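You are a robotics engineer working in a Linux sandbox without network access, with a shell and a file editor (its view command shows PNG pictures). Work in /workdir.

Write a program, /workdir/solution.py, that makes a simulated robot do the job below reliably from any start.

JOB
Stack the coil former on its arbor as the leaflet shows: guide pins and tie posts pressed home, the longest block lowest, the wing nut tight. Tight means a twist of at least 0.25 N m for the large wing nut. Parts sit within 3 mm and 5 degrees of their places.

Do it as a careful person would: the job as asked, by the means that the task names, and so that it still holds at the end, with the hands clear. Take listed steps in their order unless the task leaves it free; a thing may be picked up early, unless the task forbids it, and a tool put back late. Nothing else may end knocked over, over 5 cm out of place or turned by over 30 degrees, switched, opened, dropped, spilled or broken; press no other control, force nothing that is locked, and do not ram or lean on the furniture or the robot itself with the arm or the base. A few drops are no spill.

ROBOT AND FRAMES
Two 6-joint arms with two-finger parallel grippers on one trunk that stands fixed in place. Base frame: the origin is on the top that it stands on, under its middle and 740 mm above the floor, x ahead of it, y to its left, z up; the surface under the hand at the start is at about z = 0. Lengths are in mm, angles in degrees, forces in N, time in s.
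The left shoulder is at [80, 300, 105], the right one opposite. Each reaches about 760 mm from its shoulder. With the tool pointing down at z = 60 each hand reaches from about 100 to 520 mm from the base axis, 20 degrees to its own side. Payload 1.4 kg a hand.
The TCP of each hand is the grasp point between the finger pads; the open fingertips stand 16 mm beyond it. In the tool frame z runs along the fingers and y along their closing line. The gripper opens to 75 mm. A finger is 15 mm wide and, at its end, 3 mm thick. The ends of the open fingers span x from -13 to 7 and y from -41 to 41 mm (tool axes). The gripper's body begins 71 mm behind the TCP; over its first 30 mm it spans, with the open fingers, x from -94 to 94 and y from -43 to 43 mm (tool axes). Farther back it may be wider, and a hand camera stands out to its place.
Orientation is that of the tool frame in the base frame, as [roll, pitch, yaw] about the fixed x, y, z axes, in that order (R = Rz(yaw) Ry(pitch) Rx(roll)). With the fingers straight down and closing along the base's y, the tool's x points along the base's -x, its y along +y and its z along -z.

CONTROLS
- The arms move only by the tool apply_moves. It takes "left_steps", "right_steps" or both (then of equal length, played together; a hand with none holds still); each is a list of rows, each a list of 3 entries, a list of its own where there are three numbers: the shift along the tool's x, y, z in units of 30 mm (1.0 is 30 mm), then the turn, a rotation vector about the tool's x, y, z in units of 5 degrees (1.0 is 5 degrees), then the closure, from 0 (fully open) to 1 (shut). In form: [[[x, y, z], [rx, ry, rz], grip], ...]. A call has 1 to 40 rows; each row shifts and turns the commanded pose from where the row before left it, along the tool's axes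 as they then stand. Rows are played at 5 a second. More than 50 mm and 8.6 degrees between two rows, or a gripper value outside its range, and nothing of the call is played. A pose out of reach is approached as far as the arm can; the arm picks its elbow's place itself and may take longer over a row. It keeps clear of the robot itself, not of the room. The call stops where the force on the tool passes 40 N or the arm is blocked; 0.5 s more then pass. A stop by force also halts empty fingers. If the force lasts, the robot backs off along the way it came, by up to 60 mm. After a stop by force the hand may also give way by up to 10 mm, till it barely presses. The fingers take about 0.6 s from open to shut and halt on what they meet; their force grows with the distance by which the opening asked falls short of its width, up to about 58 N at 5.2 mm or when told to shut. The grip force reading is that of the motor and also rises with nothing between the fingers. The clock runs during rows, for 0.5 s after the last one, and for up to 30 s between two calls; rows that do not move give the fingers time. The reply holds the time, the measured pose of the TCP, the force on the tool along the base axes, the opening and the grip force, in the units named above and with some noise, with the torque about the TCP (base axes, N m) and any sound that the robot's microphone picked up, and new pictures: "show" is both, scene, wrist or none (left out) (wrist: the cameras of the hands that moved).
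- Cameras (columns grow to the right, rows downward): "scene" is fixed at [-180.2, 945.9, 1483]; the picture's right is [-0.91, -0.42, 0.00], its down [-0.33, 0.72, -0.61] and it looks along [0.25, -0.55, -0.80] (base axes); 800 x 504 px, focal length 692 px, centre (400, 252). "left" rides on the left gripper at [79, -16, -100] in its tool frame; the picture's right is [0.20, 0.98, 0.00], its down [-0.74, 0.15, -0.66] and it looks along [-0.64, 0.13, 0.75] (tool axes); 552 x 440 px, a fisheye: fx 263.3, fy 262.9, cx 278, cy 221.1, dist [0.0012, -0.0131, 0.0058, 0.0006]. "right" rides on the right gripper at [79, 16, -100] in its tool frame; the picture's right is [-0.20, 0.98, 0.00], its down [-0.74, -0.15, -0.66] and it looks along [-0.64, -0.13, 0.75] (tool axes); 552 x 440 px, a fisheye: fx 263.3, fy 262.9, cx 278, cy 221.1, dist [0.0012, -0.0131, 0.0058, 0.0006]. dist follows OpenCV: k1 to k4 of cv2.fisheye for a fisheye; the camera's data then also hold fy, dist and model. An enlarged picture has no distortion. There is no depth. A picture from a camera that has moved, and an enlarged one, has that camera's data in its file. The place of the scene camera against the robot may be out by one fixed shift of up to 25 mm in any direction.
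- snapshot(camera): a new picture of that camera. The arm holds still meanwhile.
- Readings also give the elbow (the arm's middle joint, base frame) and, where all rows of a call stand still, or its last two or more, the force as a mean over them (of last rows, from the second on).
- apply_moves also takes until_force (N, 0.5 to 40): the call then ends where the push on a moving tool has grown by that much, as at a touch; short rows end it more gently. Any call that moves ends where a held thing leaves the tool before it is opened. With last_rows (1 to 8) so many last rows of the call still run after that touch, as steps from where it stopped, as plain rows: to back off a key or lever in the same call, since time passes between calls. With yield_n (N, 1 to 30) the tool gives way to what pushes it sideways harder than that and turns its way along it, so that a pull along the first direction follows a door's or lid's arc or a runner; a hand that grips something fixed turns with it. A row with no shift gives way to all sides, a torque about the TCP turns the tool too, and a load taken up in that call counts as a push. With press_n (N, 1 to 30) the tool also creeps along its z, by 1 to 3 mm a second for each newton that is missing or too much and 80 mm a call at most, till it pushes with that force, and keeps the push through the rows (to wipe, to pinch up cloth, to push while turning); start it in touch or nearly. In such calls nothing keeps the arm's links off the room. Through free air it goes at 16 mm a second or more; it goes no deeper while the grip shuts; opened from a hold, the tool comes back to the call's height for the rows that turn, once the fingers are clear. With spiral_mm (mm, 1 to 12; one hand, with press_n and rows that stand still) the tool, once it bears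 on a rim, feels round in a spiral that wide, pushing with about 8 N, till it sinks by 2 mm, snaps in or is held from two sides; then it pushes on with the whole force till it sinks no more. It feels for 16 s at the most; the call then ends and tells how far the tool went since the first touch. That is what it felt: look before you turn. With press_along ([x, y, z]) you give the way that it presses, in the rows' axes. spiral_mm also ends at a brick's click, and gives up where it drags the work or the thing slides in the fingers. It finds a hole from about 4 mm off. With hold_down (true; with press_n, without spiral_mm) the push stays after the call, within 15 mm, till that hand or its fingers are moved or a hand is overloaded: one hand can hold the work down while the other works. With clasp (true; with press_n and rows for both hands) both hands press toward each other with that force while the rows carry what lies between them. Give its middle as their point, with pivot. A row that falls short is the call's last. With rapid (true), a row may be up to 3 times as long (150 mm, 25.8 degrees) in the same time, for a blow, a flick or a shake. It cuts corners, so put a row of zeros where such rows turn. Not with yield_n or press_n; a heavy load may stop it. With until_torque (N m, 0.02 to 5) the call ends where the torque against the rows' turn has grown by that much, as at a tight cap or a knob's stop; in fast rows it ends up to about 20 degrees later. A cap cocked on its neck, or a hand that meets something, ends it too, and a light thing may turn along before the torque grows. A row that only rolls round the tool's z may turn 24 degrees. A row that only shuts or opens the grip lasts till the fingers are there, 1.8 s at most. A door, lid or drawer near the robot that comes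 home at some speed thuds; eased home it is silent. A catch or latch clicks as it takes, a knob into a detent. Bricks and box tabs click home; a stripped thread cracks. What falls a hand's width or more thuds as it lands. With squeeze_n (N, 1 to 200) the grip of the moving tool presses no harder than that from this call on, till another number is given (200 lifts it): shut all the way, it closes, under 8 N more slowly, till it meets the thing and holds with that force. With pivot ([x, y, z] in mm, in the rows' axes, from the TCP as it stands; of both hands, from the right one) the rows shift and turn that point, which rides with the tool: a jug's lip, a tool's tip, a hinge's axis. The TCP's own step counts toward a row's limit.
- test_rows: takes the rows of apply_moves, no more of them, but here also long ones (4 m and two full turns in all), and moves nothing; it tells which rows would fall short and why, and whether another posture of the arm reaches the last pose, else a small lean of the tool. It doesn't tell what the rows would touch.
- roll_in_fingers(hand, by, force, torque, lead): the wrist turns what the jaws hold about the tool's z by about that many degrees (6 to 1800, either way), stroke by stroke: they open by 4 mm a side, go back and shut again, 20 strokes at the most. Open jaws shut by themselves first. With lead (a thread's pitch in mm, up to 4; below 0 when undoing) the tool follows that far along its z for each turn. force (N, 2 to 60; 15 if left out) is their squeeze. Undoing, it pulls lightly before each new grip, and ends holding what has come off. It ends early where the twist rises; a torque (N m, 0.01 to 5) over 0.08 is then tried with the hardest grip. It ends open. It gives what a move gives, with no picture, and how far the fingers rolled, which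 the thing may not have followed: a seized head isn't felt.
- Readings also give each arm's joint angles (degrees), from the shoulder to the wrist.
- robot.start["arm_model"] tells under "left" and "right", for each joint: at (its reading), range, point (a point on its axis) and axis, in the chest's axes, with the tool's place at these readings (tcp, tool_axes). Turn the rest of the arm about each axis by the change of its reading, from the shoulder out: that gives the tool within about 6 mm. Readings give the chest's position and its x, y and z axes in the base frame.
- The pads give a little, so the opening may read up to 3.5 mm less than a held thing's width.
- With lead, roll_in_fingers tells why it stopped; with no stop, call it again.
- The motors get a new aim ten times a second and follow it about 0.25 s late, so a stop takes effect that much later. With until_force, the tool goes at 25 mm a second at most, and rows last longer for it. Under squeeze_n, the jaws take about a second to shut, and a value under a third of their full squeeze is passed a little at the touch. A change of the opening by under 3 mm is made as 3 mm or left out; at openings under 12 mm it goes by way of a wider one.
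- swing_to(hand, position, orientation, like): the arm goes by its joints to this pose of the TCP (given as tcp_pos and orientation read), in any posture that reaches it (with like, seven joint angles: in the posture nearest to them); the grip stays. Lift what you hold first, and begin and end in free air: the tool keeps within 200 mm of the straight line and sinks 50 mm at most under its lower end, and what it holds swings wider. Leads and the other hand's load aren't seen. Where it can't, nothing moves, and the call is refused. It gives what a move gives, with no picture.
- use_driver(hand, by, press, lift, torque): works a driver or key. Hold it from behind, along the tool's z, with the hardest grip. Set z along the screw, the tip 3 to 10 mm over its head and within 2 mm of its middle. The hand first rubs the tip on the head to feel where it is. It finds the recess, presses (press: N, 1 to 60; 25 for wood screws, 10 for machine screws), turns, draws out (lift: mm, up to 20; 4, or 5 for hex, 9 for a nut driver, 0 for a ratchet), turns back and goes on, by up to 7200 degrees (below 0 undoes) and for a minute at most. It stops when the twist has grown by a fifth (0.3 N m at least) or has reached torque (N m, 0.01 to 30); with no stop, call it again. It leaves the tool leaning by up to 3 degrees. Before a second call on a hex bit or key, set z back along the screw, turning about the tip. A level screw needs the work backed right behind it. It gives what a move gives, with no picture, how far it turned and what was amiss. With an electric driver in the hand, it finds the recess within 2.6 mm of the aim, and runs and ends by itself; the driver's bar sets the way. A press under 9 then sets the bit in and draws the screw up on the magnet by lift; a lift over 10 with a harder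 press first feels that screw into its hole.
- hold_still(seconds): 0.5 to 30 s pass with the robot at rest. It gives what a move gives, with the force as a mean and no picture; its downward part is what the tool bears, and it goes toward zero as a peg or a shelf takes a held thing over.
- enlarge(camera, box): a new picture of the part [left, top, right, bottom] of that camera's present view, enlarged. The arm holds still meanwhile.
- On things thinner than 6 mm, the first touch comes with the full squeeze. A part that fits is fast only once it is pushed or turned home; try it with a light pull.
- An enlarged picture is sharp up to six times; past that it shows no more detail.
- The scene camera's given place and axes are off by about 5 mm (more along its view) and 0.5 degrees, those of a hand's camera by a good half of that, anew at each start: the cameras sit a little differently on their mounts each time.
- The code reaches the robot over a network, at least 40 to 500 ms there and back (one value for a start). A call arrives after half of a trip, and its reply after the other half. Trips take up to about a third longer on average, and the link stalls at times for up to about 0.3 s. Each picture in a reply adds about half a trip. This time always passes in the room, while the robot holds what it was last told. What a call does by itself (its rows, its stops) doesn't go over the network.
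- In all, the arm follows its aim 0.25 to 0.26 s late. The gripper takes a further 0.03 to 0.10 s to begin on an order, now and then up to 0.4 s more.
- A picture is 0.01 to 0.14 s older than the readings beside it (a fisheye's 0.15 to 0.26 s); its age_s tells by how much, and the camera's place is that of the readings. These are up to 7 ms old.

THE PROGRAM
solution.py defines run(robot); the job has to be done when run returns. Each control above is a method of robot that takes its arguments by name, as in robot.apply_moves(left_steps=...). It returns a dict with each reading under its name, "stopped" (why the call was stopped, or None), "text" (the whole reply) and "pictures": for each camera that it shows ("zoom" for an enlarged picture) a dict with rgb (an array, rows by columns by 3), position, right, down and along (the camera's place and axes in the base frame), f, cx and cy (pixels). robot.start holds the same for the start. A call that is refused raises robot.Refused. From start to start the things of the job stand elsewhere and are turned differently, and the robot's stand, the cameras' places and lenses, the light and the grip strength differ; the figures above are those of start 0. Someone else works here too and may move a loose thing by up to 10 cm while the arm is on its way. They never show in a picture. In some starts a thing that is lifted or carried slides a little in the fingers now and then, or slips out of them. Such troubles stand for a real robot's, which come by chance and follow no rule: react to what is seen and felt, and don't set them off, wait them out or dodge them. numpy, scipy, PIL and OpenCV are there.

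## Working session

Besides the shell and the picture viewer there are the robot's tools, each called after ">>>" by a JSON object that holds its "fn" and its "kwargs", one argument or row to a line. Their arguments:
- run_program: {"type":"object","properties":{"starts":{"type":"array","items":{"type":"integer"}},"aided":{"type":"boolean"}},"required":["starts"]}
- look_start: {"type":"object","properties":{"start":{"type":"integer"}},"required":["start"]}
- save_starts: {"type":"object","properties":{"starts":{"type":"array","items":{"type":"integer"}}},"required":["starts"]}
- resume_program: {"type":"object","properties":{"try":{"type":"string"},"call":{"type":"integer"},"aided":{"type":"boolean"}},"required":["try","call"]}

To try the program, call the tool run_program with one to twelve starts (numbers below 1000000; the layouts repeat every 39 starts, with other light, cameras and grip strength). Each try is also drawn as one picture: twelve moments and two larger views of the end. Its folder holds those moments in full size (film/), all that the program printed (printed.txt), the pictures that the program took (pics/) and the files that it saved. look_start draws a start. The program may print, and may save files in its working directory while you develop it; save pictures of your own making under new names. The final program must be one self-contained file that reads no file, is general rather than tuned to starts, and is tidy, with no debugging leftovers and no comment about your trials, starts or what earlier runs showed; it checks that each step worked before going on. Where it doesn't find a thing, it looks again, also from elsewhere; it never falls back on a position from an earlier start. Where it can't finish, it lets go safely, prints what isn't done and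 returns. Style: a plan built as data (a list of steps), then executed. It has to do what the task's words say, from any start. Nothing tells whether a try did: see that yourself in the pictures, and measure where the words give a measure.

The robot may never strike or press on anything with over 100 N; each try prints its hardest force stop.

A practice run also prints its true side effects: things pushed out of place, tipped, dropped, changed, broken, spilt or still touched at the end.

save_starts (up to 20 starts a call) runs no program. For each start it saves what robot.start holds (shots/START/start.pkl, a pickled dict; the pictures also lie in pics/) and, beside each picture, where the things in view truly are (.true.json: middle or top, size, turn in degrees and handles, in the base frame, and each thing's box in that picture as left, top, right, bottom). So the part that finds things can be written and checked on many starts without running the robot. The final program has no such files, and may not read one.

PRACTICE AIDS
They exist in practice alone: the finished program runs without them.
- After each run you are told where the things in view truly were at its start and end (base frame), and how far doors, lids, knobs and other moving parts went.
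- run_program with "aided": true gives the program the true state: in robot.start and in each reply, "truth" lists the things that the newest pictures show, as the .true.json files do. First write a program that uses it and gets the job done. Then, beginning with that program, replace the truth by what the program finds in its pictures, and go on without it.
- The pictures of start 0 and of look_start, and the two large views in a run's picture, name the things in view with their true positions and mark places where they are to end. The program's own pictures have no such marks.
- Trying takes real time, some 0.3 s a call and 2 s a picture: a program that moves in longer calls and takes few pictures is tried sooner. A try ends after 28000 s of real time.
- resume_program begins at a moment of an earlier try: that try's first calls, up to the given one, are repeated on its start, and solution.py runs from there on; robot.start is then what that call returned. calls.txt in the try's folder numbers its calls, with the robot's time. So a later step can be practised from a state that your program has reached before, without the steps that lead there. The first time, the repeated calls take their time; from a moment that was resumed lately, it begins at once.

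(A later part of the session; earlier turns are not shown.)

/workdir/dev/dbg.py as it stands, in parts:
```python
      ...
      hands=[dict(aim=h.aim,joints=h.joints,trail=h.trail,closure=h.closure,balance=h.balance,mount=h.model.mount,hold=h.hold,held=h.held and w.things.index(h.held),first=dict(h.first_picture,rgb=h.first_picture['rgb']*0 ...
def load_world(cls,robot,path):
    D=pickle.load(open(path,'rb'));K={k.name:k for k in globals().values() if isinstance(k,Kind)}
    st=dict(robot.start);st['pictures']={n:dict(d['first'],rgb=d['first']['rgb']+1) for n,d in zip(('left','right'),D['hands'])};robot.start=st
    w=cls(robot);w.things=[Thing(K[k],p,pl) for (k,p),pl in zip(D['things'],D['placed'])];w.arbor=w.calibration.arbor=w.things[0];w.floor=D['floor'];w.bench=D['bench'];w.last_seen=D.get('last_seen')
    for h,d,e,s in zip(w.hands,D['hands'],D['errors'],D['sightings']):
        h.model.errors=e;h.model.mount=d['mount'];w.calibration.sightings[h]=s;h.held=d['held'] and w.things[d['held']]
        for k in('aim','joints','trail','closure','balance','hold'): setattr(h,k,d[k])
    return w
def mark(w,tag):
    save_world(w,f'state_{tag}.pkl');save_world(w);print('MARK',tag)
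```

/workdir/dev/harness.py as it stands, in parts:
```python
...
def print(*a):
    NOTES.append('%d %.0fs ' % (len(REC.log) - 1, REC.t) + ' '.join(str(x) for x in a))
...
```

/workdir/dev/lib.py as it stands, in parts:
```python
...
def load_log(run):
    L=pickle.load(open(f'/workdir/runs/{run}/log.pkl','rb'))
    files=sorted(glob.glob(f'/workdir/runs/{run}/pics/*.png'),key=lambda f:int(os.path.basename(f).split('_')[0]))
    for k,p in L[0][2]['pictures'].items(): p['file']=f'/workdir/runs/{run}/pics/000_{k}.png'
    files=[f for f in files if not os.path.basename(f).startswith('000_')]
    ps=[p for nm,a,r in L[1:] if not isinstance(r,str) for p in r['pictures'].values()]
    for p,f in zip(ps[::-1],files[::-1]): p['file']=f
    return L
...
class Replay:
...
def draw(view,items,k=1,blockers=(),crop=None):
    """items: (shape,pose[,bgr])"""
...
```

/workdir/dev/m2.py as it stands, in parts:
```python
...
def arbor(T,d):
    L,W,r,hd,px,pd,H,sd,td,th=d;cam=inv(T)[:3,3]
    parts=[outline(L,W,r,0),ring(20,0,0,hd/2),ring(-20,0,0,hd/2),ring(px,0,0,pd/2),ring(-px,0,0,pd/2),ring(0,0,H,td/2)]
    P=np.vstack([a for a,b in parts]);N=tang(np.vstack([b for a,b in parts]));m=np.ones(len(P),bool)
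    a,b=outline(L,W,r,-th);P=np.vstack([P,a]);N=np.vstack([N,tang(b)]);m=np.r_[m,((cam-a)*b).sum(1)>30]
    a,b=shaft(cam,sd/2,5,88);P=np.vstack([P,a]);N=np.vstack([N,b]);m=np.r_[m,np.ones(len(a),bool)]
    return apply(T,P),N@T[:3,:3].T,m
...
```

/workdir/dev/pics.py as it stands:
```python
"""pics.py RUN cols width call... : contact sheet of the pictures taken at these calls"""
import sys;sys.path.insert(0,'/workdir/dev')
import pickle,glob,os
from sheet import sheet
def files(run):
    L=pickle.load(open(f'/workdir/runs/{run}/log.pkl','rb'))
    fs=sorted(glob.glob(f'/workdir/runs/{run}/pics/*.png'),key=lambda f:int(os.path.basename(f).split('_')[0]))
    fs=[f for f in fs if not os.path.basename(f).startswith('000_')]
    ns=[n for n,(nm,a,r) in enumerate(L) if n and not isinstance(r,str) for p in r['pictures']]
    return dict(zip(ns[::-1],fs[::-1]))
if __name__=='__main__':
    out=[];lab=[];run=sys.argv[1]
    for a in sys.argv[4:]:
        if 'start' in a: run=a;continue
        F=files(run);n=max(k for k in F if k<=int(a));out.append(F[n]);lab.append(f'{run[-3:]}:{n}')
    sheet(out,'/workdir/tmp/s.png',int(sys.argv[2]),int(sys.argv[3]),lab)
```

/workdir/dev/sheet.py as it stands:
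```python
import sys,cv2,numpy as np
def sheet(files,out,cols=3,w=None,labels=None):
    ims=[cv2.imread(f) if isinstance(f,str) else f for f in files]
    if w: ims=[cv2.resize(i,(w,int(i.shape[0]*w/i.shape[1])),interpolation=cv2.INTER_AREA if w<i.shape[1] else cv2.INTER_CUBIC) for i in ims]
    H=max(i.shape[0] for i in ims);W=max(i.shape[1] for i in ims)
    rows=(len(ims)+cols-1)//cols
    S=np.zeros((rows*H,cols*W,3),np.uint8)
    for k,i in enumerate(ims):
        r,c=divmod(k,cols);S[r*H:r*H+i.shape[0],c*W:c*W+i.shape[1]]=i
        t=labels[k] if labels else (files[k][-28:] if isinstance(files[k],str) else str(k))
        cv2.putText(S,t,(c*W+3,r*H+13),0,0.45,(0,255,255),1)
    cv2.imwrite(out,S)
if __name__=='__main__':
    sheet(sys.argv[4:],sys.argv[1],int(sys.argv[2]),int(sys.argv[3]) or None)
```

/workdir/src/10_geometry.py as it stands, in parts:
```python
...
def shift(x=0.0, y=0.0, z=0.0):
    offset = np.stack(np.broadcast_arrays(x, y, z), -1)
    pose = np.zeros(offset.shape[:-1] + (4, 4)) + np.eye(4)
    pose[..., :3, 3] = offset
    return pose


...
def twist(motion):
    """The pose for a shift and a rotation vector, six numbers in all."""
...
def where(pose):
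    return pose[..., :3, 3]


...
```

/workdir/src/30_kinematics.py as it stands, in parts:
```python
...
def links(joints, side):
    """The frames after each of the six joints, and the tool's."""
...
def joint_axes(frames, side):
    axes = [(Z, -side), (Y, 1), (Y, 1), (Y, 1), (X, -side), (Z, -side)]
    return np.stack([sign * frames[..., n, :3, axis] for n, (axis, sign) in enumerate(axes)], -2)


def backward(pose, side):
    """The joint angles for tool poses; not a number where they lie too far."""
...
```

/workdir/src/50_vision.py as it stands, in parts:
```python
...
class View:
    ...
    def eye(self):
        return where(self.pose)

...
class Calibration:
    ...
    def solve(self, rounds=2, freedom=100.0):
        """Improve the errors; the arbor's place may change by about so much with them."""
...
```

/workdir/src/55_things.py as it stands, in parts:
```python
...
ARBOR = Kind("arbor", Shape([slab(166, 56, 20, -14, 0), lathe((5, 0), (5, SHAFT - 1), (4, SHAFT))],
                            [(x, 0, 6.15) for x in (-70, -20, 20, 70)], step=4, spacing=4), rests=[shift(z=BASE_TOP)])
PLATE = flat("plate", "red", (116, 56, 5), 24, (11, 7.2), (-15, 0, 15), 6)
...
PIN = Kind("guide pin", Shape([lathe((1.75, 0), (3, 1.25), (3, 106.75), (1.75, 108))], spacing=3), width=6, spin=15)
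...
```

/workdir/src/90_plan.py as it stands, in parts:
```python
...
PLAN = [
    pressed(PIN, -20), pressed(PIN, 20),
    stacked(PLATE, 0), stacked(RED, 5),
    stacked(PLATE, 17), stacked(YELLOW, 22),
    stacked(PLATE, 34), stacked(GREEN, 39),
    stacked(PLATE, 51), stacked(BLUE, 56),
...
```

>>> {"fn": "run_program", "kwargs": {
  "starts": [136,137,138,139]
}}

```text
start 136: the program ran to its end; ended at 380 s after 177 calls; force stops 0; side effects: cf pin1 is still touched; picture: runs/021_start136/film.png
truly, at the start (base frame, mm): cheek plate middle [230.0, 381.0, 17.0], turned 0.0 degrees; red former block middle [385.0, -399.0, 6.0], turned 141.0 degrees; cheek plate middle [230.0, 293.0, 17.0], turned 0.0 degrees; yellow former block middle [279.0, -171.0, 6.0], turned -14.0 degrees; cheek plate middle [230.0, 206.0, 17.0], turned 0.0 degrees; green former block middle [473.0, -260.0, 6.0], turned 167.0 degrees; cheek plate middle [370.0, 382.0, 17.0], turned 0.0 degrees; blue former block middle [270.0, -334.0, 6.0], turned 86.0 degrees; cheek plate middle [370.0, 294.0, 17.0], turned 0.0 degrees; white former block middle [55.0, -82.0, 6.0], turned -172.0 degrees; cheek plate middle [370.0, 206.0, 17.0], turned 0.0 degrees; guide pin middle [376.0, -172.0, 59.0], turned -108.0 degrees; guide pin middle [423.0, -188.0, 59.0], turned -108.0 degrees; brass tie post middle [375.0, -16.0, 7.0], turned -125.0 degrees; brass tie post middle [435.0, -44.0, 7.0], turned 39.0 degrees; large wing nut middle [95.0, 87.0, 11.0], turned -169.0 degrees
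truly, at the end (base frame, mm): cheek plate middle [230.0, 381.0, 17.0], turned 0.0 degrees; red former block middle [385.0, -399.0, 6.0], turned 141.0 degrees; cheek plate middle [230.0, 293.0, 17.0], turned 0.0 degrees; yellow former block middle [279.0, -171.0, 6.0], turned -14.0 degrees; cheek plate middle [230.0, 206.0, 17.0], turned 0.0 degrees; green former block middle [473.0, -260.0, 6.0], turned 167.0 degrees; cheek plate middle [370.0, 382.0, 17.0], turned 0.0 degrees; cheek plate middle [370.0, 294.0, 17.0], turned 0.0 degrees; white former block middle [55.0, -82.0, 6.0], turned -172.0 degrees; cheek plate middle [370.0, 206.0, 17.0], turned 0.0 degrees; guide pin middle [285.0, -5.0, 92.0], turned -30.0 degrees; guide pin middle [287.0, 33.0, 122.0], turned -178.0 degrees; brass tie post middle [375.0, -16.0, 7.0], turned -125.0 degrees; brass tie post middle [435.0, -44.0, 7.0], turned 39.0 degrees; large wing nut middle [95.0, 87.0, 11.0], turned -169.0 degrees; former arbor middle [285.0, 15.0, 86.0], turned -90.0 degrees
CRASH
 ~~~^^^^^^
  File "solution.py", line 1681, in carry_out
    raise Setback(f"the {step.kind.name} was given up")
<run_path>.Setback: the guide pin was given up
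 | wall 487 cpu 54

start 137: the program ran to its end; ended at 965 s after 474 calls; force stops 0; side effects: cf cheek4 is still touched; picture: runs/021_start137/film.png
truly, at the start (base frame, mm): cheek plate middle [334.0, 351.0, 17.0], turned 6.0 degrees; red former block middle [625.0, -377.0, 6.0], turned 138.0 degrees; cheek plate middle [343.0, 264.0, 17.0], turned 6.0 degrees; yellow former block middle [172.0, -19.0, 6.0], turned 20.0 degrees; cheek plate middle [351.0, 177.0, 17.0], turned 6.0 degrees; green former block middle [321.0, -259.0, 6.0], turned 2.0 degrees; cheek plate middle [473.0, 365.0, 17.0], turned 6.0 degrees; blue former block middle [452.0, -266.0, 6.0], turned -123.0 degrees; cheek plate middle [482.0, 278.0, 17.0], turned 6.0 degrees; white former block middle [187.0, -145.0, 6.0], turned -79.0 degrees; cheek plate middle [491.0, 191.0, 17.0], turned 6.0 degrees; guide pin middle [401.0, -161.0, 59.0], turned -103.0 degrees; guide pin middle [450.0, -172.0, 59.0], turned -103.0 degrees; brass tie post middle [257.0, 40.0, 7.0], turned 161.0 degrees; brass tie post middle [346.0, -176.0, 7.0], turned 129.0 degrees; large wing nut middle [498.0, -1.0, 11.0], turned -114.0 degrees
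truly, at the end (base frame, mm): cheek plate middle [385.0, -35.0, 51.0], turned -91.0 degrees; red former block middle [385.0, -35.0, 59.0], turned -89.0 degrees; cheek plate middle [385.0, -35.0, 67.0], turned -89.0 degrees; yellow former block middle [385.0, -35.0, 76.0], turned 90.0 degrees; cheek plate middle [385.0, -35.0, 84.0], turned -90.0 degrees; green former block middle [385.0, -35.0, 93.0], turned 89.0 degrees; cheek plate middle [385.0, -35.0, 101.0], turned -91.0 degrees; blue former block middle [385.0, -35.0, 110.0], turned -91.0 degrees; cheek plate middle [384.0, -35.0, 196.0], turned -90.0 degrees; white former block middle [187.0, -145.0, 6.0], turned -79.0 degrees; cheek plate middle [491.0, 191.0, 17.0], turned 6.0 degrees; guide pin middle [385.0, -55.0, 92.0], turned -90.0 degrees; guide pin middle [385.0, -15.0, 92.0], turned 178.0 degrees; brass tie post middle [257.0, 40.0, 7.0], turned 161.0 degrees; brass tie post middle [346.0, -176.0, 7.0], turned 129.0 degrees; large wing nut middle [498.0, -1.0, 11.0], turned -114.0 degrees
CRASH
     ~~~^^^^^^
  File "solution.py", line 1681, in carry_out
    raise Setback(f"the {step.kind.name} was given up")
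<run_path>.Setback: the plate was given up
 | wall 2118 cpu 90

start 138: the program ran to its end; ended at 256 s after 132 calls; force stops 0; side effects: cf pin1 is still touched; picture: runs/021_start138/film.png
truly, at the start (base frame, mm): cheek plate middle [301.0, 345.0, 17.0], turned 2.0 degrees; red former block middle [484.0, -461.0, 6.0], turned 154.0 degrees; cheek plate middle [304.0, 257.0, 17.0], turned 2.0 degrees; yellow former block middle [204.0, -399.0, 6.0], turned 32.0 degrees; cheek plate middle [306.0, 170.0, 17.0], turned 2.0 degrees; green former block middle [170.0, -210.0, 6.0], turned 176.0 degrees; cheek plate middle [441.0, 349.0, 17.0], turned 2.0 degrees; blue former block middle [483.0, -82.0, 6.0], turned -40.0 degrees; cheek plate middle [444.0, 262.0, 17.0], turned 2.0 degrees; white former block middle [305.0, -192.0, 6.0], turned 170.0 degrees; cheek plate middle [446.0, 174.0, 17.0], turned 2.0 degrees; guide pin middle [415.0, -232.0, 59.0], turned -94.0 degrees; guide pin middle [465.0, -236.0, 59.0], turned -94.0 degrees; brass tie post middle [350.0, -307.0, 7.0], turned -140.0 degrees; brass tie post middle [244.0, -12.0, 7.0], turned 167.0 degrees; large wing nut middle [158.0, -99.0, 11.0], turned -128.0 degrees
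truly, at the end (base frame, mm): cheek plate middle [301.0, 345.0, 17.0], turned 2.0 degrees; cheek plate middle [304.0, 257.0, 17.0], turned 2.0 degrees; yellow former block middle [204.0, -399.0, 6.0], turned 32.0 degrees; cheek plate middle [306.0, 170.0, 17.0], turned 2.0 degrees; green former block middle [170.0, -210.0, 6.0], turned 176.0 degrees; cheek plate middle [441.0, 349.0, 17.0], turned 2.0 degrees; blue former block middle [483.0, -82.0, 6.0], turned -40.0 degrees; cheek plate middle [444.0, 262.0, 17.0], turned 2.0 degrees; white former block middle [305.0, -192.0, 6.0], turned 170.0 degrees; cheek plate middle [446.0, 174.0, 17.0], turned 2.0 degrees; guide pin middle [385.0, -55.0, 92.0], turned -59.0 degrees; guide pin middle [382.0, -16.0, 122.0], turned -135.0 degrees; brass tie post middle [350.0, -307.0, 7.0], turned -140.0 degrees; brass tie post middle [244.0, -12.0, 7.0], turned 167.0 degrees; large wing nut middle [158.0, -99.0, 11.0], turned -128.0 degrees; former arbor middle [385.0, -35.0, 86.0], turned -90.0 degrees
CRASH
 ~~~^^^^^^
  File "solution.py", line 1681, in carry_out
    raise Setback(f"the {step.kind.name} was given up")
<run_path>.Setback: the guide pin was given up
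 | wall 341 cpu 37

start 139: the program ran to its end; ended at 892 s after 448 calls; force stops 1, the hardest at 96 N; side effects: none; picture: runs/021_start139/film.png
truly, at the start (base frame, mm): cheek plate middle [233.0, 253.0, 17.0], turned 5.0 degrees; red former block middle [498.0, -439.0, 6.0], turned -129.0 degrees; cheek plate middle [240.0, 166.0, 17.0], turned 5.0 degrees; yellow former block middle [276.0, -362.0, 6.0], turned -160.0 degrees; cheek plate middle [248.0, 78.0, 17.0], turned 5.0 degrees; green former block middle [476.0, -143.0, 6.0], turned 43.0 degrees; cheek plate middle [373.0, 265.0, 17.0], turned 5.0 degrees; blue former block middle [254.0, -474.0, 6.0], turned -129.0 degrees; cheek plate middle [380.0, 177.0, 17.0], turned 5.0 degrees; white former block middle [168.0, -106.0, 6.0], turned 72.0 degrees; cheek plate middle [387.0, 90.0, 17.0], turned 5.0 degrees; guide pin middle [445.0, -239.0, 59.0], turned -112.0 degrees; guide pin middle [491.0, -258.0, 59.0], turned -112.0 degrees; brass tie post middle [527.0, -8.0, 7.0], turned 80.0 degrees; brass tie post middle [539.0, -66.0, 7.0], turned 42.0 degrees; large wing nut middle [473.0, -25.0, 11.0], turned -1.0 degrees
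truly, at the end (base frame, mm): cheek plate middle [233.0, 253.0, 17.0], turned 5.0 degrees; red former block middle [498.0, -439.0, 6.0], turned -129.0 degrees; cheek plate middle [385.0, -85.0, 51.0], turned -90.0 degrees; yellow former block middle [276.0, -362.0, 6.0], turned -160.0 degrees; cheek plate middle [386.0, -86.0, 56.0], turned -90.0 degrees; green former block middle [476.0, -143.0, 6.0], turned 43.0 degrees; cheek plate middle [373.0, 265.0, 17.0], turned 5.0 degrees; blue former block middle [254.0, -474.0, 6.0], turned -129.0 degrees; cheek plate middle [380.0, 177.0, 17.0], turned 5.0 degrees; white former block middle [168.0, -106.0, 6.0], turned 72.0 degrees; cheek plate middle [387.0, 90.0, 17.0], turned 5.0 degrees; guide pin middle [385.0, -105.0, 92.0], turned -31.0 degrees; guide pin middle [385.0, -65.0, 92.0], turned -136.0 degrees; brass tie post middle [527.0, -8.0, 7.0], turned 80.0 degrees; brass tie post middle [539.0, -66.0, 7.0], turned 42.0 degrees; large wing nut middle [473.0, -25.0, 11.0], turned -1.0 degrees
CRASH
     ~~~^^^^^^
  File "solution.py", line 1681, in carry_out
    raise Setback(f"the {step.kind.name} was given up")
<run_path>.Setback: the plate was given up
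 | wall 1112 cpu 80
```

```bash
cd /workdir; for s in 136 138; do echo == $s; sed -n '/MARK 1/,$p' runs/021_start$s/notes.txt | grep -v '^ ' | cut -c1-130 | head -24; done; echo == 139;  sed -n '/MARK 2/,$p' runs/021_start139/notes.txt | grep -v '^ ' | cut -c1-150 | head -70
```

```text
== 136
147 321s MARK 1
147 321s choose guide pin left 15 lean 70 [13.  4. 93.] at [ 424. -185.   57.]
151 332s   again 0.7 [ 3.7 -3.2  3.5  0.5 -0.5 -0. ]
157 342s   load 0.9 [ 1.6 -0.1 -0.5  0.   1.4  0.1] w 4.3
157 342s placing 15 low -10.0
162 355s   load 0.52 [-0. -0.  0. -0. -0. -0.] w 4.3 at [ 2.8  2.  22.   0.9 -0.6  0.2] F 0.34
162 355s guide pin: the guide pin does not show well in the fingers
162 355s placing 15 low -10.0
167 363s   load 0.51 [-0. -0.  0. -0. -0. -0.] w 4.3 at [ 2.8  2.  22.   0.9 -0.6  0.2] F 0.34
167 363s guide pin: the guide pin does not show well in the fingers
167 363s placing 15 low -10.0
172 372s   load 0.47 [-0. -0.  0. -0. -0. -0.] w 4.3 at [ 2.8  2.  22.   0.9 -0.6  0.2] F 0.34
172 372s guide pin: the guide pin does not show well in the fingers
172 372s placing 15 low -10.0
177 380s   load 0.51 [-0. -0.  0. -0. -0. -0.] w 4.3 at [ 2.8  2.  22.   0.9 -0.6  0.2] F 0.34
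177 380s guide pin: the guide pin does not show well in the fingers
177 380s Traceback (most recent call last):
<run_path>.Setback: the guide pin was given up

== 138
102 196s MARK 1
102 196s choose guide pin left 13 lean 70 [-13.   4.  93.] at [ 466. -237.   57.]
106 206s   again 0.9 [ 2.1  5.3  5.1 -0.9  0.9  0. ]
112 216s   load 0.95 [-2.5  0.  -0.8 -0.1 -2.9  0.1] w 4.6
112 216s placing 15 low -10.0
117 230s   load 0.46 [ 0. -0.  0.  0. -0.  0.] w 4.6 at [-3.7 -3.4 19.2 -0.3  0.9  0. ] F 0.09
117 230s guide pin: the guide pin does not show well in the fingers
117 230s placing 15 low -10.0
122 238s   load 0.49 [ 0. -0.  0.  0. -0.  0.] w 4.6 at [-3.7 -3.4 19.2 -0.3  0.9  0. ] F 0.09
122 238s guide pin: the guide pin does not show well in the fingers
122 238s placing 15 low -10.0
127 247s   load 0.49 [ 0. -0.  0.  0. -0.  0.] w 4.6 at [-3.7 -3.4 19.2 -0.3  0.9  0. ] F 0.09
127 247s guide pin: the guide pin does not show well in the fingers
127 247s placing 15 low -10.0
132 256s   load 0.5 [ 0. -0.  0.  0. -0.  0.] w 4.6 at [-3.7 -3.4 19.2 -0.3  0.9  0. ] F 0.09
132 256s guide pin: the guide pin does not show well in the fingers
132 256s Traceback (most recent call last):
<run_path>.Setback: the guide pin was given up

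== 139
175 273s MARK 2
175 273s choose plate left 8 lean 40 [-21.   0.  13.] at [245. 166.  17.]
179 286s   again 0.92 [-4.2 -0.2 -0.1 -0.   0.4  0.6]
184 294s   load 0.78 [-1.1  0.5 -1.6  0.3 -0.1 -0.3] w 55.2
184 294s placing 11 low 12
189 304s   load 0.83 [ 0.2 -2.6 -0.5  0.2  0.3  0.1] w 55.2 at [ -1.6  -1.4 155.4   1.1  -0.3  -0. ] F -0.37
193 309s   load 0.74 [ 0.1  1.3  0.8 -0.1 -0.6  0.1] w 55.2 at [ -0.3   0.3 112.4  -1.4   0.4   0.2] F 0.3
196 311s   load 0.74 [ 0.1  0.5  0.3 -0.2  0.  -0.1] w 55.2 at [ -0.3   0.5 100.4  -0.9   1.1   0.1] F 0.89
200 315s   load 0.74 [-0.3  0.  -0.1  0.2 -0.2  0.2] w 55.2 at [ 0.4 -0.3 92.4 -1.   0.8 -0.4] F 0.7
203 318s   load 0.74 [-0.1  0.3 -0.3 -0.1 -0.2 -0. ] w 55.2 at [ 0.5 -0.2 89.8 -0.2 -0.1 -0.2] F 2.53
205 323s STOPPED stopped in row 2 (left hand): the force on the tool passed its limit at 96 N (the readings are from after the stop); the commanded po
206 324s plate: the left arm was stopped: stopped in row 2 (left hand): the force on the tool passed its limit at 96 N (the readings are from after th
206 324s choose plate right 16 lean 40 [21. -0. 13.] at [384. -93. 135.]
210 341s plate: the right arm did not get where it was sent
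210 341s choose plate right 16 lean 40 [21. -0. 13.] at [384. -93. 135.]
213 346s   again 0.15 False
213 346s plate: the plate is no longer where it was
415 837s choose plate left 7 lean 40 [-21.   0.  13.] at [250.  77.  17.]
418 846s   again 0.93 [-4.   0.2 -0.2 -0.2  0.4  0.7]
424 856s   load 0.8 [-1.6  0.5 -3.2  0.3 -0.1 -0.5] w 55.5
424 856s placing 11 low 12
429 868s   load 0.8 [ 0.8 -2.2 -0.7  0.2  0.3 -0.5] w 55.5 at [ -1.    0.4 146.2  -0.1   0.5   0.5] F -2.24
433 873s   load 0.72 [-0.4  0.9  0.7 -0.1 -0.4  0.3] w 55.5 at [  0.3   0.2 107.8  -1.3   1.1  -0.2] F 1.09
436 876s   load 0.62 [ 0.1  0.5 -0.4 -0.8 -0.2 -1.2] w 55.5 at [ 0.2  0.2 98.  -1.6  0.9  1.4] F 1.03
440 880s   load 0.69 [-0.4  0.7  0.3  0.7 -0.1  1.7] w 55.5 at [ 0.3  0.5 90.7 -0.4  0.8 -2. ] F 0.86
443 883s   load 0.73 [ 0.6  0.4 -0.  -0.1  0.2 -0.7] w 55.5 at [-0.7  0.1 76.8 -1.2  1.3  0.5] F 0.94
448 892s   seated 0.89 [ 0.4  0.1  5.2 -0.3 -0.3 -0.5]
448 892s plate: the plate sits too high
448 892s Traceback (most recent call last):
<run_path>.Setback: the plate was given up
```

```bash
cd /workdir; cat >> dev/lib.py <<'EOF'
def trace(run,a,b):
    """aim less place of each joint after each call"""
    L=load_log(run);aim={}
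    for n,(nm,k,r) in enumerate(L[:b+1]):
        if isinstance(r,str) or nm not in('apply_moves','swing_to'): continue
        name=k.get('hand') or ('left' if 'left_steps' in k else 'right');side=1 if name=='left' else -1
        P=shift(*r[name+'_tcp_pos']);P[:3,:3]=Rotation.from_euler('xyz',r[name+'_orientation'],degrees=True).as_matrix()
        if nm=='swing_to':
            T=shift(*k['position']);T[:3,:3]=Rotation.from_euler('xyz',k['orientation'],degrees=True).as_matrix()
        else:
            T=aim[name]
            for s,w,g in k[name+'_steps']: T=T@twist(np.r_[np.array(s)*30,np.array(w)*5])
        aim[name]=T;q=backward(P,side)
        if n>=a: print(n,name[0],len(k.get(name+'_steps',[])),'q',q.round(1),'lag',(backward(T,side)-q).round(1),'z',round(P[2,3],1),'F',np.round(r[name+'_ft_force']),'w',r[name+'_grip_width'],(r['stopped'] or '')[:40])
EOF
python3 - <<'EOF'
exec(open('/workdir/dev/lib.py').read())
trace('021_start139',180,210)
print(load_log('021_start139')[205][2]['text'][:900])
EOF
python3 dev/pics.py 021_start136 4 320 161 162 021_start138 116 117 021_start139 202 203 213 448
```

```text
180 l 7 q [ 57.2 -26.3 148.6  36.8 125.7  57.3] lag [ 0.2  0.5  0.6 -0.6  0.6  0.4] z 38.2 F [0. 0. 1.] w 71.9 
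181 l 8 q [ 56.7 -24.5 150.9  33.  125.4  57.2] lag [-0.5  0.2  0.9 -0.9 -0.8 -0.7] z 24.2 F [-1. -1.  0.] w 71.9 
182 l 4 q [ 56.7 -24.4 150.9  32.9 125.4  57. ] lag [-0.5  0.1  0.8 -0.8 -0.8 -0.5] z 23.9 F [-1. -1.  3.] w 55.2 
183 l 9 q [ 56.4 -28.3 143.7  44.5 125.1  56.7] lag [-0.2 -0.5 -1.2  0.6 -0.5 -0.3] z 61.5 F [ 0.  0. -1.] w 55.2 
185 l 25 q [ 41.8  35.2  42.3  73.   63.1 -38.2] lag [-0.4  1.1  0.5  0.2 -1.1 -0.5] z 211.9 F [-0. -0.  0.] w 55.2 
186 r 4 q [  0.2 -36.  105.8  74.5  90.    0.1] lag [-0.6  0.3 -0.1 -0.2 -0.8 -0.9] z 239.2 F [-0.  1.  1.] w 74.7 
187 r 9 q [ 27.  -28.1  96.3  63.   83.2  15. ] lag [ 0.2  0.9 -2.  -0.3 -0.9  0.6] z 296.1 F [-0. -1. -2.] w 74.7 
190 l 7 q [ 41.6  34.3  52.1  66.2  62.5 -37.7] lag [-0.4 -1.4  0.3 -0.9 -0.7  0.4] z 175.1 F [ 1. -1.  1.] w 55.2 
191 l 6 q [ 41.6  34.2  53.1  65.6  62.7 -37.8] lag [-0.4 -1.8  0.8 -1.5  0.9 -0.8] z 170.8 F [ 0. -1. -0.] w 55.2 
194 l 6 q [ 42.2  33.6  56.6  63.   63.3 -38.2] lag [ 0.4 -1.9  0.8 -1.4  0.7 -0.4] z 159.4 F [ 2. -2.  1.] w 55.2 
197 l 5 q [ 42.3  33.2  58.5  61.5  63.  -38.4] lag [ 0.4 -1.9  0.8 -1.3 -1.  -0.2] z 154.0 F [ 3. -2.  1.] w 55.2 
198 l 6 q [ 42.3  33.1  59.3  60.9  63.  -38.1] lag [ 0.4 -2.1  1.4 -1.7 -0.9  0.6] z 151.3 F [ 2. -1.  0.] w 55.2 
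201 l 6 q [ 42.3  31.6  62.8  57.7  63.1 -37.9] lag [ 0.4 -1.3  1.7 -1.9  1.   0.7] z 147.8 F [ 1. -1.  2.] w 55.2 
204 l 16 q [ 41.6  24.8  77.8  42.6  61.1 -36.4] lag [ 1.1  7.7  3.4 -3.8  3.1 -0.8] z 139.2 F [-6. 13. 22.] w 55.2 
205 l 4 q [ 42.   31.5  80.6  39.3  62.3 -36.8] lag [ 0.7  1.1  0.5 -0.5  1.9 -0.4] z 72.2 F [-0.  0.  2.] w 68.2 stopped in row 2 (left hand): the force 
206 l 0 q [ 41.9  31.5  80.6  39.3  62.3 -36.7] lag [ 0.1  0.   0.   0.  -0.  -0. ] z 72.3 F [-1.  0.  1.] w 68.2 
207 l 21 q [ -0.1 -35.7 105.3  74.8  90.4   0.2] lag [-0.5 -0.1  0.6 -0.9  0.4  0.4] z 240.9 F [-0. -1.  2.] w 68.2 
208 r 4 q [ 26.9 -28.1  96.3  63.   83.2  15. ] lag [ 0.3  0.9 -2.  -0.3 -0.9  0.6] z 296.1 F [-0.  0. -0.] w 74.7 
209 r 16 q [ 24.6   9.6  83.1  67.7  62.8 -67.1] lag [ 0.3  1.8 -4.4  1.4 -2.   0. ] z 182.4 F [-3. -1. -2.] w 74.7 
210 r 0 q [ 24.7   9.6  83.   67.8  63.  -67. ] lag [-0.1  0.   0.1 -0.1 -0.1 -0.1] z 182.7 F [0. 1. 0.] w 74.7 
t: 323.3
left_tcp_pos: [386.8, -66.4, 72.2]
left_orientation: [-177.0, 38.9, 95.1]
left_ft_force: [-0.5, 0.5, 1.7]
left_mean force: [-3.68, 8.71, 14.5]
left_torque: [-0.18, -0.12, 0.02]
left_grip_width: 68.2
left_grasp_force: 0.3
left_joint angles: [42.0, 31.5, 0.0, 80.5, 39.5, 62.3, -36.8]
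left_elbow: [177.0, 194.0, 330.1]
right_tcp_pos: [270.0, -158.8, 296.1]
right_orientation: [157.6, 44.9, -174.4]
right_ft_force: [0.3, 0.1, 0.7]
right_mean force: [-0.03, -0.65, -1.53]
right_torque: [0.0, 0.02, 0.02]
right_grip_width: 74.7
right_grasp_force: 0.0
right_joint angles: [26.9, -28.1, 0.0, 96.2, 63.2, 83.3, 15.0]
right_elbow: [-33.1, -347.1, 338.0]
left joints allow a turn about the tool's z of: [80.0, -160.0]
chest position: [-0.2, -0.0, 105.1]
chest axes: [[1.0, 0.0, 0.0], [0.0, 1.0, 0.0], [0.0, 0.0, 1.0]]
stops so far: 1, the hardest at 96 N
stopped in row 2 (left hand): the force on the
```

View /workdir/tmp/s.png

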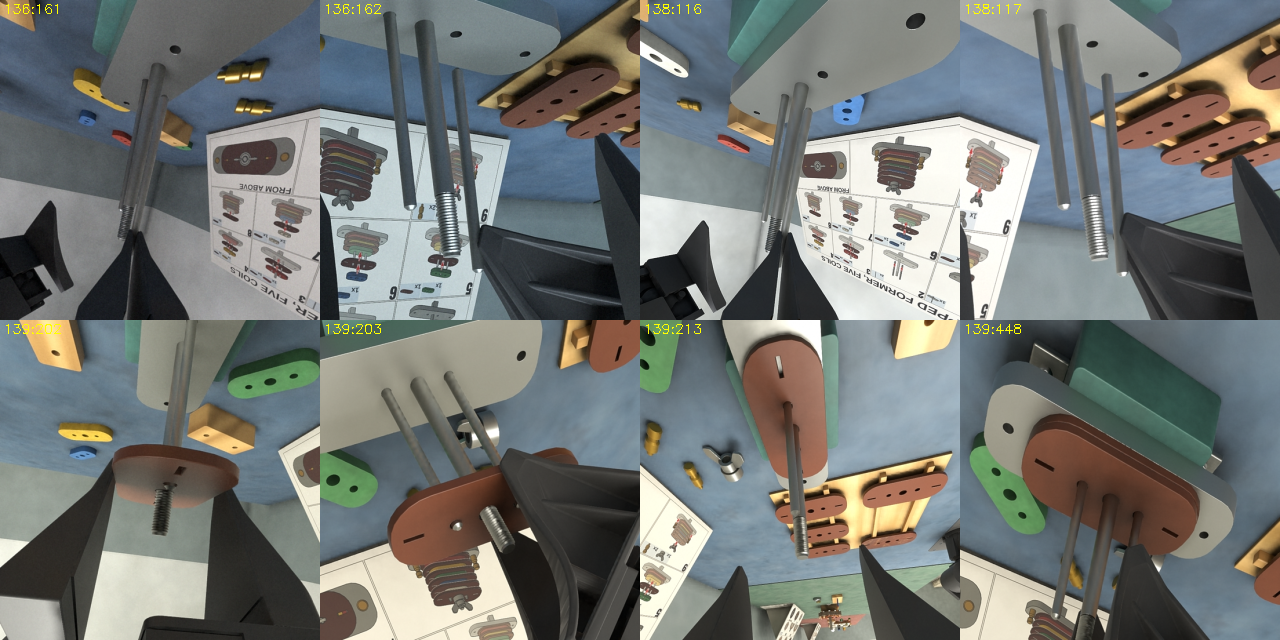

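```bash
cd /workdir
cat > dev/lag.py <<'EOF'
exec(open('/workdir/dev/lib.py').read())
def lags(run):
    L=load_log(run);aim={};out={'left':[],'right':[]};prev={}
    for n,(nm,k,r) in enumerate(L):
        if isinstance(r,str) or nm not in('apply_moves','swing_to'): continue
        name=k.get('hand') or ('left' if 'left_steps' in k else 'right');side=1 if name=='left' else -1
        P=shift(*r[name+'_tcp_pos']);P[:3,:3]=Rotation.from_euler('xyz',r[name+'_orientation'],degrees=True).as_matrix();q=backward(P,side)
        if nm=='swing_to':
            T=shift(*k['position']);T[:3,:3]=Rotation.from_euler('xyz',k['orientation'],degrees=True).as_matrix()
        else:
            T=aim[name];A=[backward(T,side)]
            for s,w,g in k[name+'_steps']: T=T@twist(np.r_[np.array(s)*30,np.array(w)*5]);A.append(backward(T,side))
            A=np.array(A)
            if len(A)>6 and 'squeeze_n' not in k:
                d=A[-1]-A[-6];way=np.sign(d)*(abs(d)>.6)*(np.sign(A[-1]-A[-4])==np.sign(d))*(abs(q-prev[name])>.6)
                out[name].append((n,q,way,A[-1]-q,r[name+'_grasp_force']>20,np.array(r[name+'_ft_force'])))
        aim[name]=T;prev[name]=q
    return out
def gravity(q,side):
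    fr=links(q,side);ax=joint_axes(fr,side)
    pts=[(1,where(fr[1]@shift(z=132)),1.4),(2,where(fr[2]@shift(-50,0,125)),1.0),(3,where(fr[3]@shift(z=50)),.45),(4,where(fr[4]@shift(z=30)),.4),(5,where(fr[5]@shift(z=-90)),.7)]
    return np.array([sum(np.cross(p-where(fr[j]),[0,0,-m*9.81/1000])@ax[j] for k,p,m in pts if k>=j) for j in range(6)])
if __name__=='__main__':
  for run in sys.argv[1:]:
    for name,D in lags(run).items():
        side=1 if name=='left' else -1;D=[d for d in D if not d[4] and abs(d[3]).max()<5]
        G=np.array([gravity(d[1],side) for d in D]);W=np.array([d[2] for d in D]);Y_=np.array([d[3] for d in D]);s=f'{run[-3:]} {name[0]} n={len(D):3d}'
        for j in range(6):
            m=W[:,j]!=0;w,g,y=W[m,j],G[m,j],Y_[m,j]
            A0=np.c_[w,w*0+1];c0=np.linalg.lstsq(A0,y,rcond=None)[0];A=np.c_[w,w*0+1,w*(abs(g)-abs(g).mean()),g-g.mean()];c=np.linalg.solve(A.T@A+np.eye(4)*.01,A.T@y)
            s+=f' |{c[0]:4.2f} {c[1]:5.2f}'+(f' {c[2]:5.2f} {c[3]:5.2f}' if j in(1,2,3) else '')+f' ({np.std(y-A0@c0):.2f}>{np.std(y-A@c):.2f})'
        print(s)
EOF
python3 dev/lag.py 021_start136 021_start137 021_start138 021_start139 014_start134 014_start135
```

```text
136 l n= 32 |0.35  0.08 (0.28>0.28) |0.56 -0.20  0.10 -0.03 (0.34>0.25) |0.67  0.05 -0.13 -0.11 (0.36>0.35) |0.82  0.02  0.45  0.44 (0.37>0.33) |0.64  0.04 (0.30>0.20) |0.44  0.02 (0.31>0.31)
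136 r n= 41 |0.26  0.02 (0.42>0.42) |0.61 -0.05  0.15 -0.05 (0.35>0.20) |0.84 -0.22 -0.08  0.19 (0.34>0.34) |0.83  0.03  0.22 -0.31 (0.28>0.26) |0.63  0.05 (0.28>0.28) |0.60  0.08 (0.41>0.41)
137 l n= 46 |0.49 -0.16 (0.33>0.33) |0.86 -0.17  0.14 -0.01 (0.45>0.22) |0.86 -0.02  0.19 -0.15 (0.26>0.26) |0.65 -0.11  0.27 -0.11 (0.32>0.31) |0.55 -0.10 (0.34>0.27) |0.50 -0.05 (0.29>0.29)
137 r n= 50 |0.37 -0.02 (0.30>0.30) |0.66 -0.02  0.13 -0.03 (0.34>0.22) |0.80 -0.23  0.03  0.04 (0.32>0.32) |0.73  0.06  0.18 -0.00 (0.24>0.24) |0.70 -0.00 (0.28>0.23) |0.52 -0.10 (0.31>0.31)
138 l n= 20 |0.26  0.10 (0.28>0.28) |0.94 -0.13  0.13 -0.05 (0.39>0.25) |0.95 -0.21 -0.67  0.72 (0.43>0.40) |0.94  0.20  0.92  0.80 (0.39>0.24) |0.73 -0.07 (0.24>0.18) |0.47 -0.00 (0.29>0.29)
138 r n= 29 |0.30  0.24 (0.28>0.28) |0.51 -0.02  0.11 -0.01 (0.37>0.29) |0.97 -0.40  0.08  0.04 (0.34>0.34) |0.79  0.17 -0.02  0.24 (0.28>0.27) |0.76  0.13 (0.17>0.15) |0.70  0.30 (0.33>0.33)
139 l n= 80 |0.35 -0.10 (0.22>0.22) |0.57  0.05  0.13 -0.02 (0.44>0.28) |0.87 -0.30  0.33 -0.14 (0.37>0.36) |0.75  0.07  0.20  0.07 (0.23>0.23) |0.60 -0.09 (0.25>0.20) |0.56 -0.09 (0.23>0.23)
139 r n= 92 |0.37 -0.03 (0.28>0.28) |0.61 -0.01  0.08  0.01 (0.32>0.26) |0.83 -0.10  0.08 -0.22 (0.56>0.56) |0.61 -0.05  0.18  0.03 (0.29>0.29) |0.72 -0.01 (0.30>0.23) |0.65  0.03 (0.28>0.28)
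134 l n= 13 |0.19  0.25 (0.25>0.25) |0.78 -0.11  0.13 -0.09 (0.32>0.18) |0.90 -0.22  0.54 -0.36 (0.13>0.08) |0.65  0.03  0.60 -0.36 (0.30>0.18) |0.71  0.10 (0.24>0.22) |0.65  0.09 (0.27>0.27)
134 r n= 16 |0.11  0.08 (0.24>0.24) |0.78 -0.11  0.09 -0.03 (0.27>0.15) |0.89 -0.30  0.36 -0.68 (0.34>0.25) |0.69  0.14  0.23  0.12 (0.34>0.34) |0.88 -0.10 (0.21>0.19) |0.67 -0.01 (0.26>0.26)
135 l n= 13 |0.20 -0.04 (0.19>0.19) |0.64  0.02  0.10 -0.05 (0.35>0.21) |0.78 -0.16 -0.16  0.16 (0.32>0.31) |0.68 -0.09  0.04 -0.16 (0.09>0.08) |0.69 -0.05 (0.31>0.18) |0.70 -0.10 (0.23>0.23)
135 r n= 21 |0.33 -0.12 (0.28>0.28) |0.62  0.16  0.06 -0.03 (0.21>0.17) |0.94 -0.24  0.46 -0.05 (0.25>0.18) |0.73 -0.01  0.73 -0.39 (0.33>0.23) |0.72 -0.15 (0.24>0.16) |0.84 -0.24 (0.24>0.24)
```

```bash
cd /workdir; sed -n '/MARK 2/,$p' runs/021_start137/notes.txt | grep -v '^ ' | sed -E 's/ +/ /g; s/\[ /[/g' | awk '!/load/ || /at/ {print}' | sed -E 's/load ([0-9.]+) \[[^]]*\] w [0-9.]+/\1/' | cut -c1-100 | head -120
```

```text
117 269s MARK 2
117 269s choose plate left 8 lean 40 [-21. 0. 13.] at [331. 356. 16.]
121 281s again 0.93 [-4.4 -0. -0.2 1.1 0.8 0.6]
126 291s placing 11 low 12
131 302s 0.82 at [-0.9 -1.2 146.9 0.2 0.4 0.5] F -2.71
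135 309s 0.74 at [2.3 1.7 119.8 -0.2 -0.2 -0.3] F 1.71
138 313s 0.73 at [2.7 2. 119.9 0.7 -1.2 0.2] F 4.66
141 316s 0.75 at [1.5 1.1 119.9 0.5 -0.7 0.2] F 1.18
146 324s 0.74 at [-0.5 -1. 120.5 -0.3 0.2 -0.1] F 0.47
149 328s 0.78 at [0.5 -0.1 108. -0.8 0.6 0.1] F 0.59
153 334s 0.71 at [0.4 0. 94. -0.6 0.6 -0.2] F 0.2
156 338s 0.72 at [0.2 -0.2 82.3 -1.2 0.7 0.1] F 0.49
161 349s seated 0.95 [0.4 0.3 -0.2 -0.1 0. -0.4]
161 349s MARK 3
161 349s choose red block right 15 lean 35 [27. -0. 20.] at [619. -379. 5.]
165 364s again 0.99 [-2.9 3.1 0.9 0.4 1. -0.1]
171 376s placing 14 low 8
176 390s 0.74 at [0.4 0.3 142.7 -0.3 -0.5 0.6] F -2.23
180 396s 0.67 at [-0. -0.2 116.7 -1.4 -1.1 -1. ] F -0.04
183 400s 0.65 at [0.4 1.2 103.9 -0.6 -0.5 0.1] F 0.31
187 406s 0.77 at [0.4 -0. 94.5 -0.3 -0.2 0.2] F 0.19
190 410s 0.8 at [0.4 -0.2 86.4 0.1 0.3 0. ] F 0.38
195 421s seated 0.98 [0.3 -0. 5.2 -0.1 0.1 1.3]
195 421s MARK 4
195 421s choose plate left 11 lean 40 [-6. 0. 13.] at [341. 263. 16.]
199 435s again 0.92 [-4.3 5.6 -0.3 0.4 -0.1 0.6]
204 445s placing 14 low 20
209 457s 0.73 at [1.4 -1.4 147.4 0.4 0. -0.2] F -1.7
213 463s 0.67 at [1.7 2.4 120. -0.6 -0. 0.5] F 0.92
216 467s 0.7 at [2.1 2.6 119.9 1.1 -1.2 -0. ] F 4.14
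219 471s 0.66 at [0.9 1.6 119.7 0.3 -0.5 0.3] F 1.33
224 478s 0.73 at [0.3 -1.4 120.1 -0.5 0.2 -0.1] F 0.87
227 482s 0.75 at [0.1 -0.5 113.4 0.7 0.1 -0.6] F 0.38
231 488s 0.7 at [0. 0.4 98.7 -0.1 -0.2 -0.2] F 0.6
234 492s 0.7 at [-0.3 0.3 88. -0.7 0.2 0.4] F 0.66
239 503s seated 0.95 [-0.2 -0.3 17.1 0. -0.3 0.6]
239 503s MARK 5
239 503s choose yellow block left 20 lean 35 [5. -0. 20.] at [170. -22. 10.]
243 516s again 0.99 [-3.3 4.3 -1. -0.5 -0.2 -0.3]
249 528s placing 13 low 28
254 539s 0.81 at [-0.1 -1.3 147.5 -0.9 0.5 0.3] F -1.22
258 545s 0.78 at [-0.8 -1.6 120.4 0.5 -0.8 -0.4] F 1.31
261 549s 0.9 at [-0.9 -2. 120. -0.7 0.9 1.2] F 3.49
264 553s 0.7 at [0.1 1.5 108.9 1.7 -0.6 2. ] F -1.78
269 561s 0.68 at [-1.4 0.4 96.8 0.7 -0.5 -2.7] F 0.76
272 565s 0.67 at [-0.3 0.5 85. 0.4 -0.1 1.4] F 0.79
277 576s seated 0.9 [0.2 -0.3 22.2 -0.3 0.4 -0.1]
277 576s MARK 6
277 576s choose plate left 11 lean 40 [-6. 0. 13.] at [350. 175. 16.]
281 589s again 0.93 [-3.7 6.5 0. 0.6 0.2 0.5]
286 600s placing 15 low 34
291 612s 0.61 at [0.4 -3.3 145.4 -0.1 0.5 -0.5] F -0.07
295 618s 0.66 at [1.4 -1.6 120.7 -0.9 0.5 0.5] F 0.86
298 622s 0.64 at [1.8 -1. 120.2 0.5 -1.3 0.4] F 3.65
301 626s 0.49 at [2.2 -3.2 119.5 -0.2 -0.6 0. ] F 1.51
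301 626s plate: the plate does not show well in the fingers
301 626s placing 15 low 34
307 639s 0.69 at [-1. 0.5 147.9 0.8 0.2 -0.3] F -1.8
311 645s 0.61 at [0.8 0.9 120.9 -0.2 0.4 0.1] F 0.89
314 649s 0.58 at [-0.2 1. 106.1 -0.7 0.6 2. ] F 0.89
318 655s 0.58 at [0. -1.2 99.9 0.2 0.1 -1.7] F 0.43
321 659s 0.67 at [-0.6 0.6 86.8 -0.3 0. -0.3] F 0.44
326 669s seated 0.85 [0.1 0.4 34. -0.6 -0.3 1. ]
326 669s MARK 7
326 669s choose green block right 22 lean 35 [-5. 0. 20.] at [317. -262. 6.]
330 682s again 0.99 [-1. 1.3 0.3 0. 0.6 -0. ]
336 694s placing 13 low 45
341 706s 0.9 at [1.1 -0.1 149.8 -0.6 -0.2 -0.4] F -0.79
345 712s 0.87 at [0.2 -0.5 117.7 0.8 0.4 0.4] F 0.65
348 716s 0.9 at [-0.5 -0.4 103.8 1.1 0.7 0. ] F 1.2
352 722s 0.73 at [-0.4 -0.3 96.4 1. 1.5 -0.2] F 0.14
355 726s 0.79 at [-0.1 -0.6 83.8 -0.2 0.4 -0.8] F 0.53
360 735s seated 0.9 [0.1 -0.1 39. -0.1 -0.8 -0.1]
360 735s MARK 8
360 735s choose plate left 8 lean 40 [-6. 0. 13.] at [471. 369. 16.]
364 749s again 0.95 [-5.3 2.2 -1.7 1.3 0.5 0.4]
370 762s placing 15 low 51
375 774s 0.76 at [1.4 -0.6 144.5 -0.2 0.4 -0.2] F -2.14
379 780s 0.68 at [1.1 0.7 120.8 -0. 0.1 -0.1] F 0.94
382 784s 0.61 at [1.2 0.1 109.9 0.7 -0.1 -0.9] F 1.17
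386 789s 0.67 at [-0.4 0.2 101.7 -0.9 0.2 0.5] F 0.95
389 794s 0.67 at [0.5 -0.8 90.7 -0.4 -0.1 0.3] F 1.68
394 804s seated 0.6 [-0.3 0. 50.9 -0.7 0.2 -0.4]
394 804s MARK 9
394 804s choose blue block right 19 lean 35 [-18. 0. 20.] at [449. -269. 5.]
398 817s again 0.91 [1. -0.4 0.2 -0.6 -0.5 -0. ]
404 829s placing 14 low 59
409 840s 0.78 at [0.3 -0.5 147.5 0.3 -0.1 0.1] F -1.19
413 846s 0.82 at [1.1 -1.1 120.7 0.5 0.3 -0. ] F 1.27
416 850s 0.8 at [1.2 -1.3 120.7 -1.2 -1.1 -0.3] F 4.39
419 854s 0.68 at [1.2 -1.1 120.3 -0.7 -1. -2.1] F 3.33
424 862s 0.59 at [-0.7 -2.2 120.9 0.2 1.4 -0.1] F 0.71
427 865s 0.78 at [0.5 0.5 109.1 -0.3 -1.1 2.3] F 0.7
431 871s 0.64 at [-0.5 -0.1 97.6 0. 1.5 0.5] F 1.09
434 875s 0.68 at [-0.3 -0.3 84.6 1.1 -0.4 -1. ] F 1.01
439 884s seated 0.94 [0.2 -0.2 55.7 -0.1 -0.4 -0.3]
439 884s MARK 10
439 884s choose plate left 6 lean 35 [10. 0. 14.] at [479. 282. 16.]
443 897s again 0.92 [-3.7 2. -1.3 0.2 -0.3 0. ]
449 909s placing 15 low 68
454 922s 0.64 at [3.1 -0.7 144.9 0.3 0.1 -0.2] F -0.92
458 928s 0.54 at [0. 0.8 120.9 -0. 0.3 -0. ] F 1.27
458 928s plate: the plate does not show well in the fingers
458 928s placing 15 low 68
464 941s 0.54 at [-0. 0.5 145.3 0.1 -0.1 0.1] F -2.1
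464 941s plate: the plate does not show well in the fingers
464 941s placing 15 low 68
469 952s 0.51 at [-0. 0.5 145.3 0.1 -0.1 0.1] F -2.1
469 952s plate: the plate does not show well in the fingers
469 952s placing 15 low 68
474 963s 0.53 at [-0. 0.5 145.3 0.1 -0.1 0.1] F -2.1
474 963s plate: the plate does not show well in the fingers
474 963s Traceback (most recent call last):
<run_path>.Setback: the plate was given up
```

```bash
cd /workdir; cat >> dev/lib.py <<'EOF'
def replay_from(run,tag,until=None):
    """(Replay, Builder) at a MARK of a logged run"""
    src=open('/workdir/dev/dbg.py').read();exec(src[src.index('def load_world'):src.index('def mark')],globals())
    n=int([l for l in open(f'/workdir/runs/{run}/notes.txt') if l.strip().endswith(f'MARK {tag}')][0].split()[0])
    R=Replay(run,until);R.n=n;R.start=R.log[n][2]
    return R,load_world(Builder,R,f'/workdir/runs/{run}/state_{tag}.pkl')
def spy(shape,IM,R,calls,**k):
    """draw the best fit of this shape in the views at these calls"""
    global fit
    f0=fit;best={}
    def fit(sh,start,frame,spread,views,blockers=(),*a,**kw):
        F=f0(sh,start,frame,spread,views,blockers,*a,**kw)
        if sh is shape and R.n in calls and F.support>best.get(R.n,0):
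            best[R.n]=F.support
            for i,v in enumerate(views):
                s=f0(sh,F.pose,frame,[.01]*6,[v],blockers,(2,))
                im=draw(v,[(sh,F.pose),(ARBOR.shape,W.arbor.pose,(0,255,0))],1,[b for b in blockers if b[0] is not ARBOR.shape]);cv2.putText(im,f'{F.support:.2f} own {s.support:.2f} seen {s.seen:.2f}',(60,30),0,.8,(0,255,255),2);IM[R.n,i]=im
        return F
EOF
cat > tmp/a.py <<'EOF'
exec(open('/workdir/dev/lib.py').read())
IM={};f00=fit
for run,tag,kind,calls in(('021_start137',10,PLATE,(449,454,458)),('021_start138',1,PIN,(117,))):
    fit=f00;R,W=replay_from(run,tag,max(calls));spy(kind.shape,IM,R,calls)
    try: PLAN[tag].action(W,PLAN[tag])
    except (R.End,Setback) as e: print(e)
sheet(list(IM.values())[1:],'/workdir/tmp/s.png',3,430)
EOF
OMP_NUM_THREADS=1 python3 tmp/a.py
```

```text
Traceback (most recent call last):
  File "/workdir/tmp/a.py", line 4, in <module>
    fit=f00;R,W=replay_from(run,tag,max(calls));spy(kind.shape,IM,R,calls)
                ~~~~~~~~~~~^^^^^^^^^^^^^^^^^^^^
  File "<string>", line 144, in replay_from
  File "<string>", line 4, in load_world
  File "/workdir/src/70_world.py", line 15, in __init__
    self.hands = [Hand(robot, "left"), Hand(robot, "right")]
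                  ~~~~^^^^^^^^^^^^^^^
  File "/workdir/src/40_hand.py", line 25, in __init__
    self.take(robot.start)
    ~~~~~~~~~^^^^^^^^^^^^^
  File "/workdir/src/40_hand.py", line 36, in take
    self.reading = shift(*reply[self.name + "_tcp_pos"])
                          ~~~~~^^^^^^^^^^^^^^^^^^^^^^^^
KeyError: 'left_tcp_pos'
```

View /workdir/tmp/s.png

```text
The path /workdir/tmp/s.png does not exist. Please provide a valid path.
```

```bash
cd /workdir; sed -i "s/R.n=n;R.start=R.log\[n\]\[2\]/R.n=n;R.start=[r for _,_,r in R.log[:n+1] if 'left_tcp_pos' in r][-1]/" dev/lib.py; OMP_NUM_THREADS=1 python3 tmp/a.py
```

```text
the plate does not show well in the fingers
the guide pin does not show well in the fingers
```

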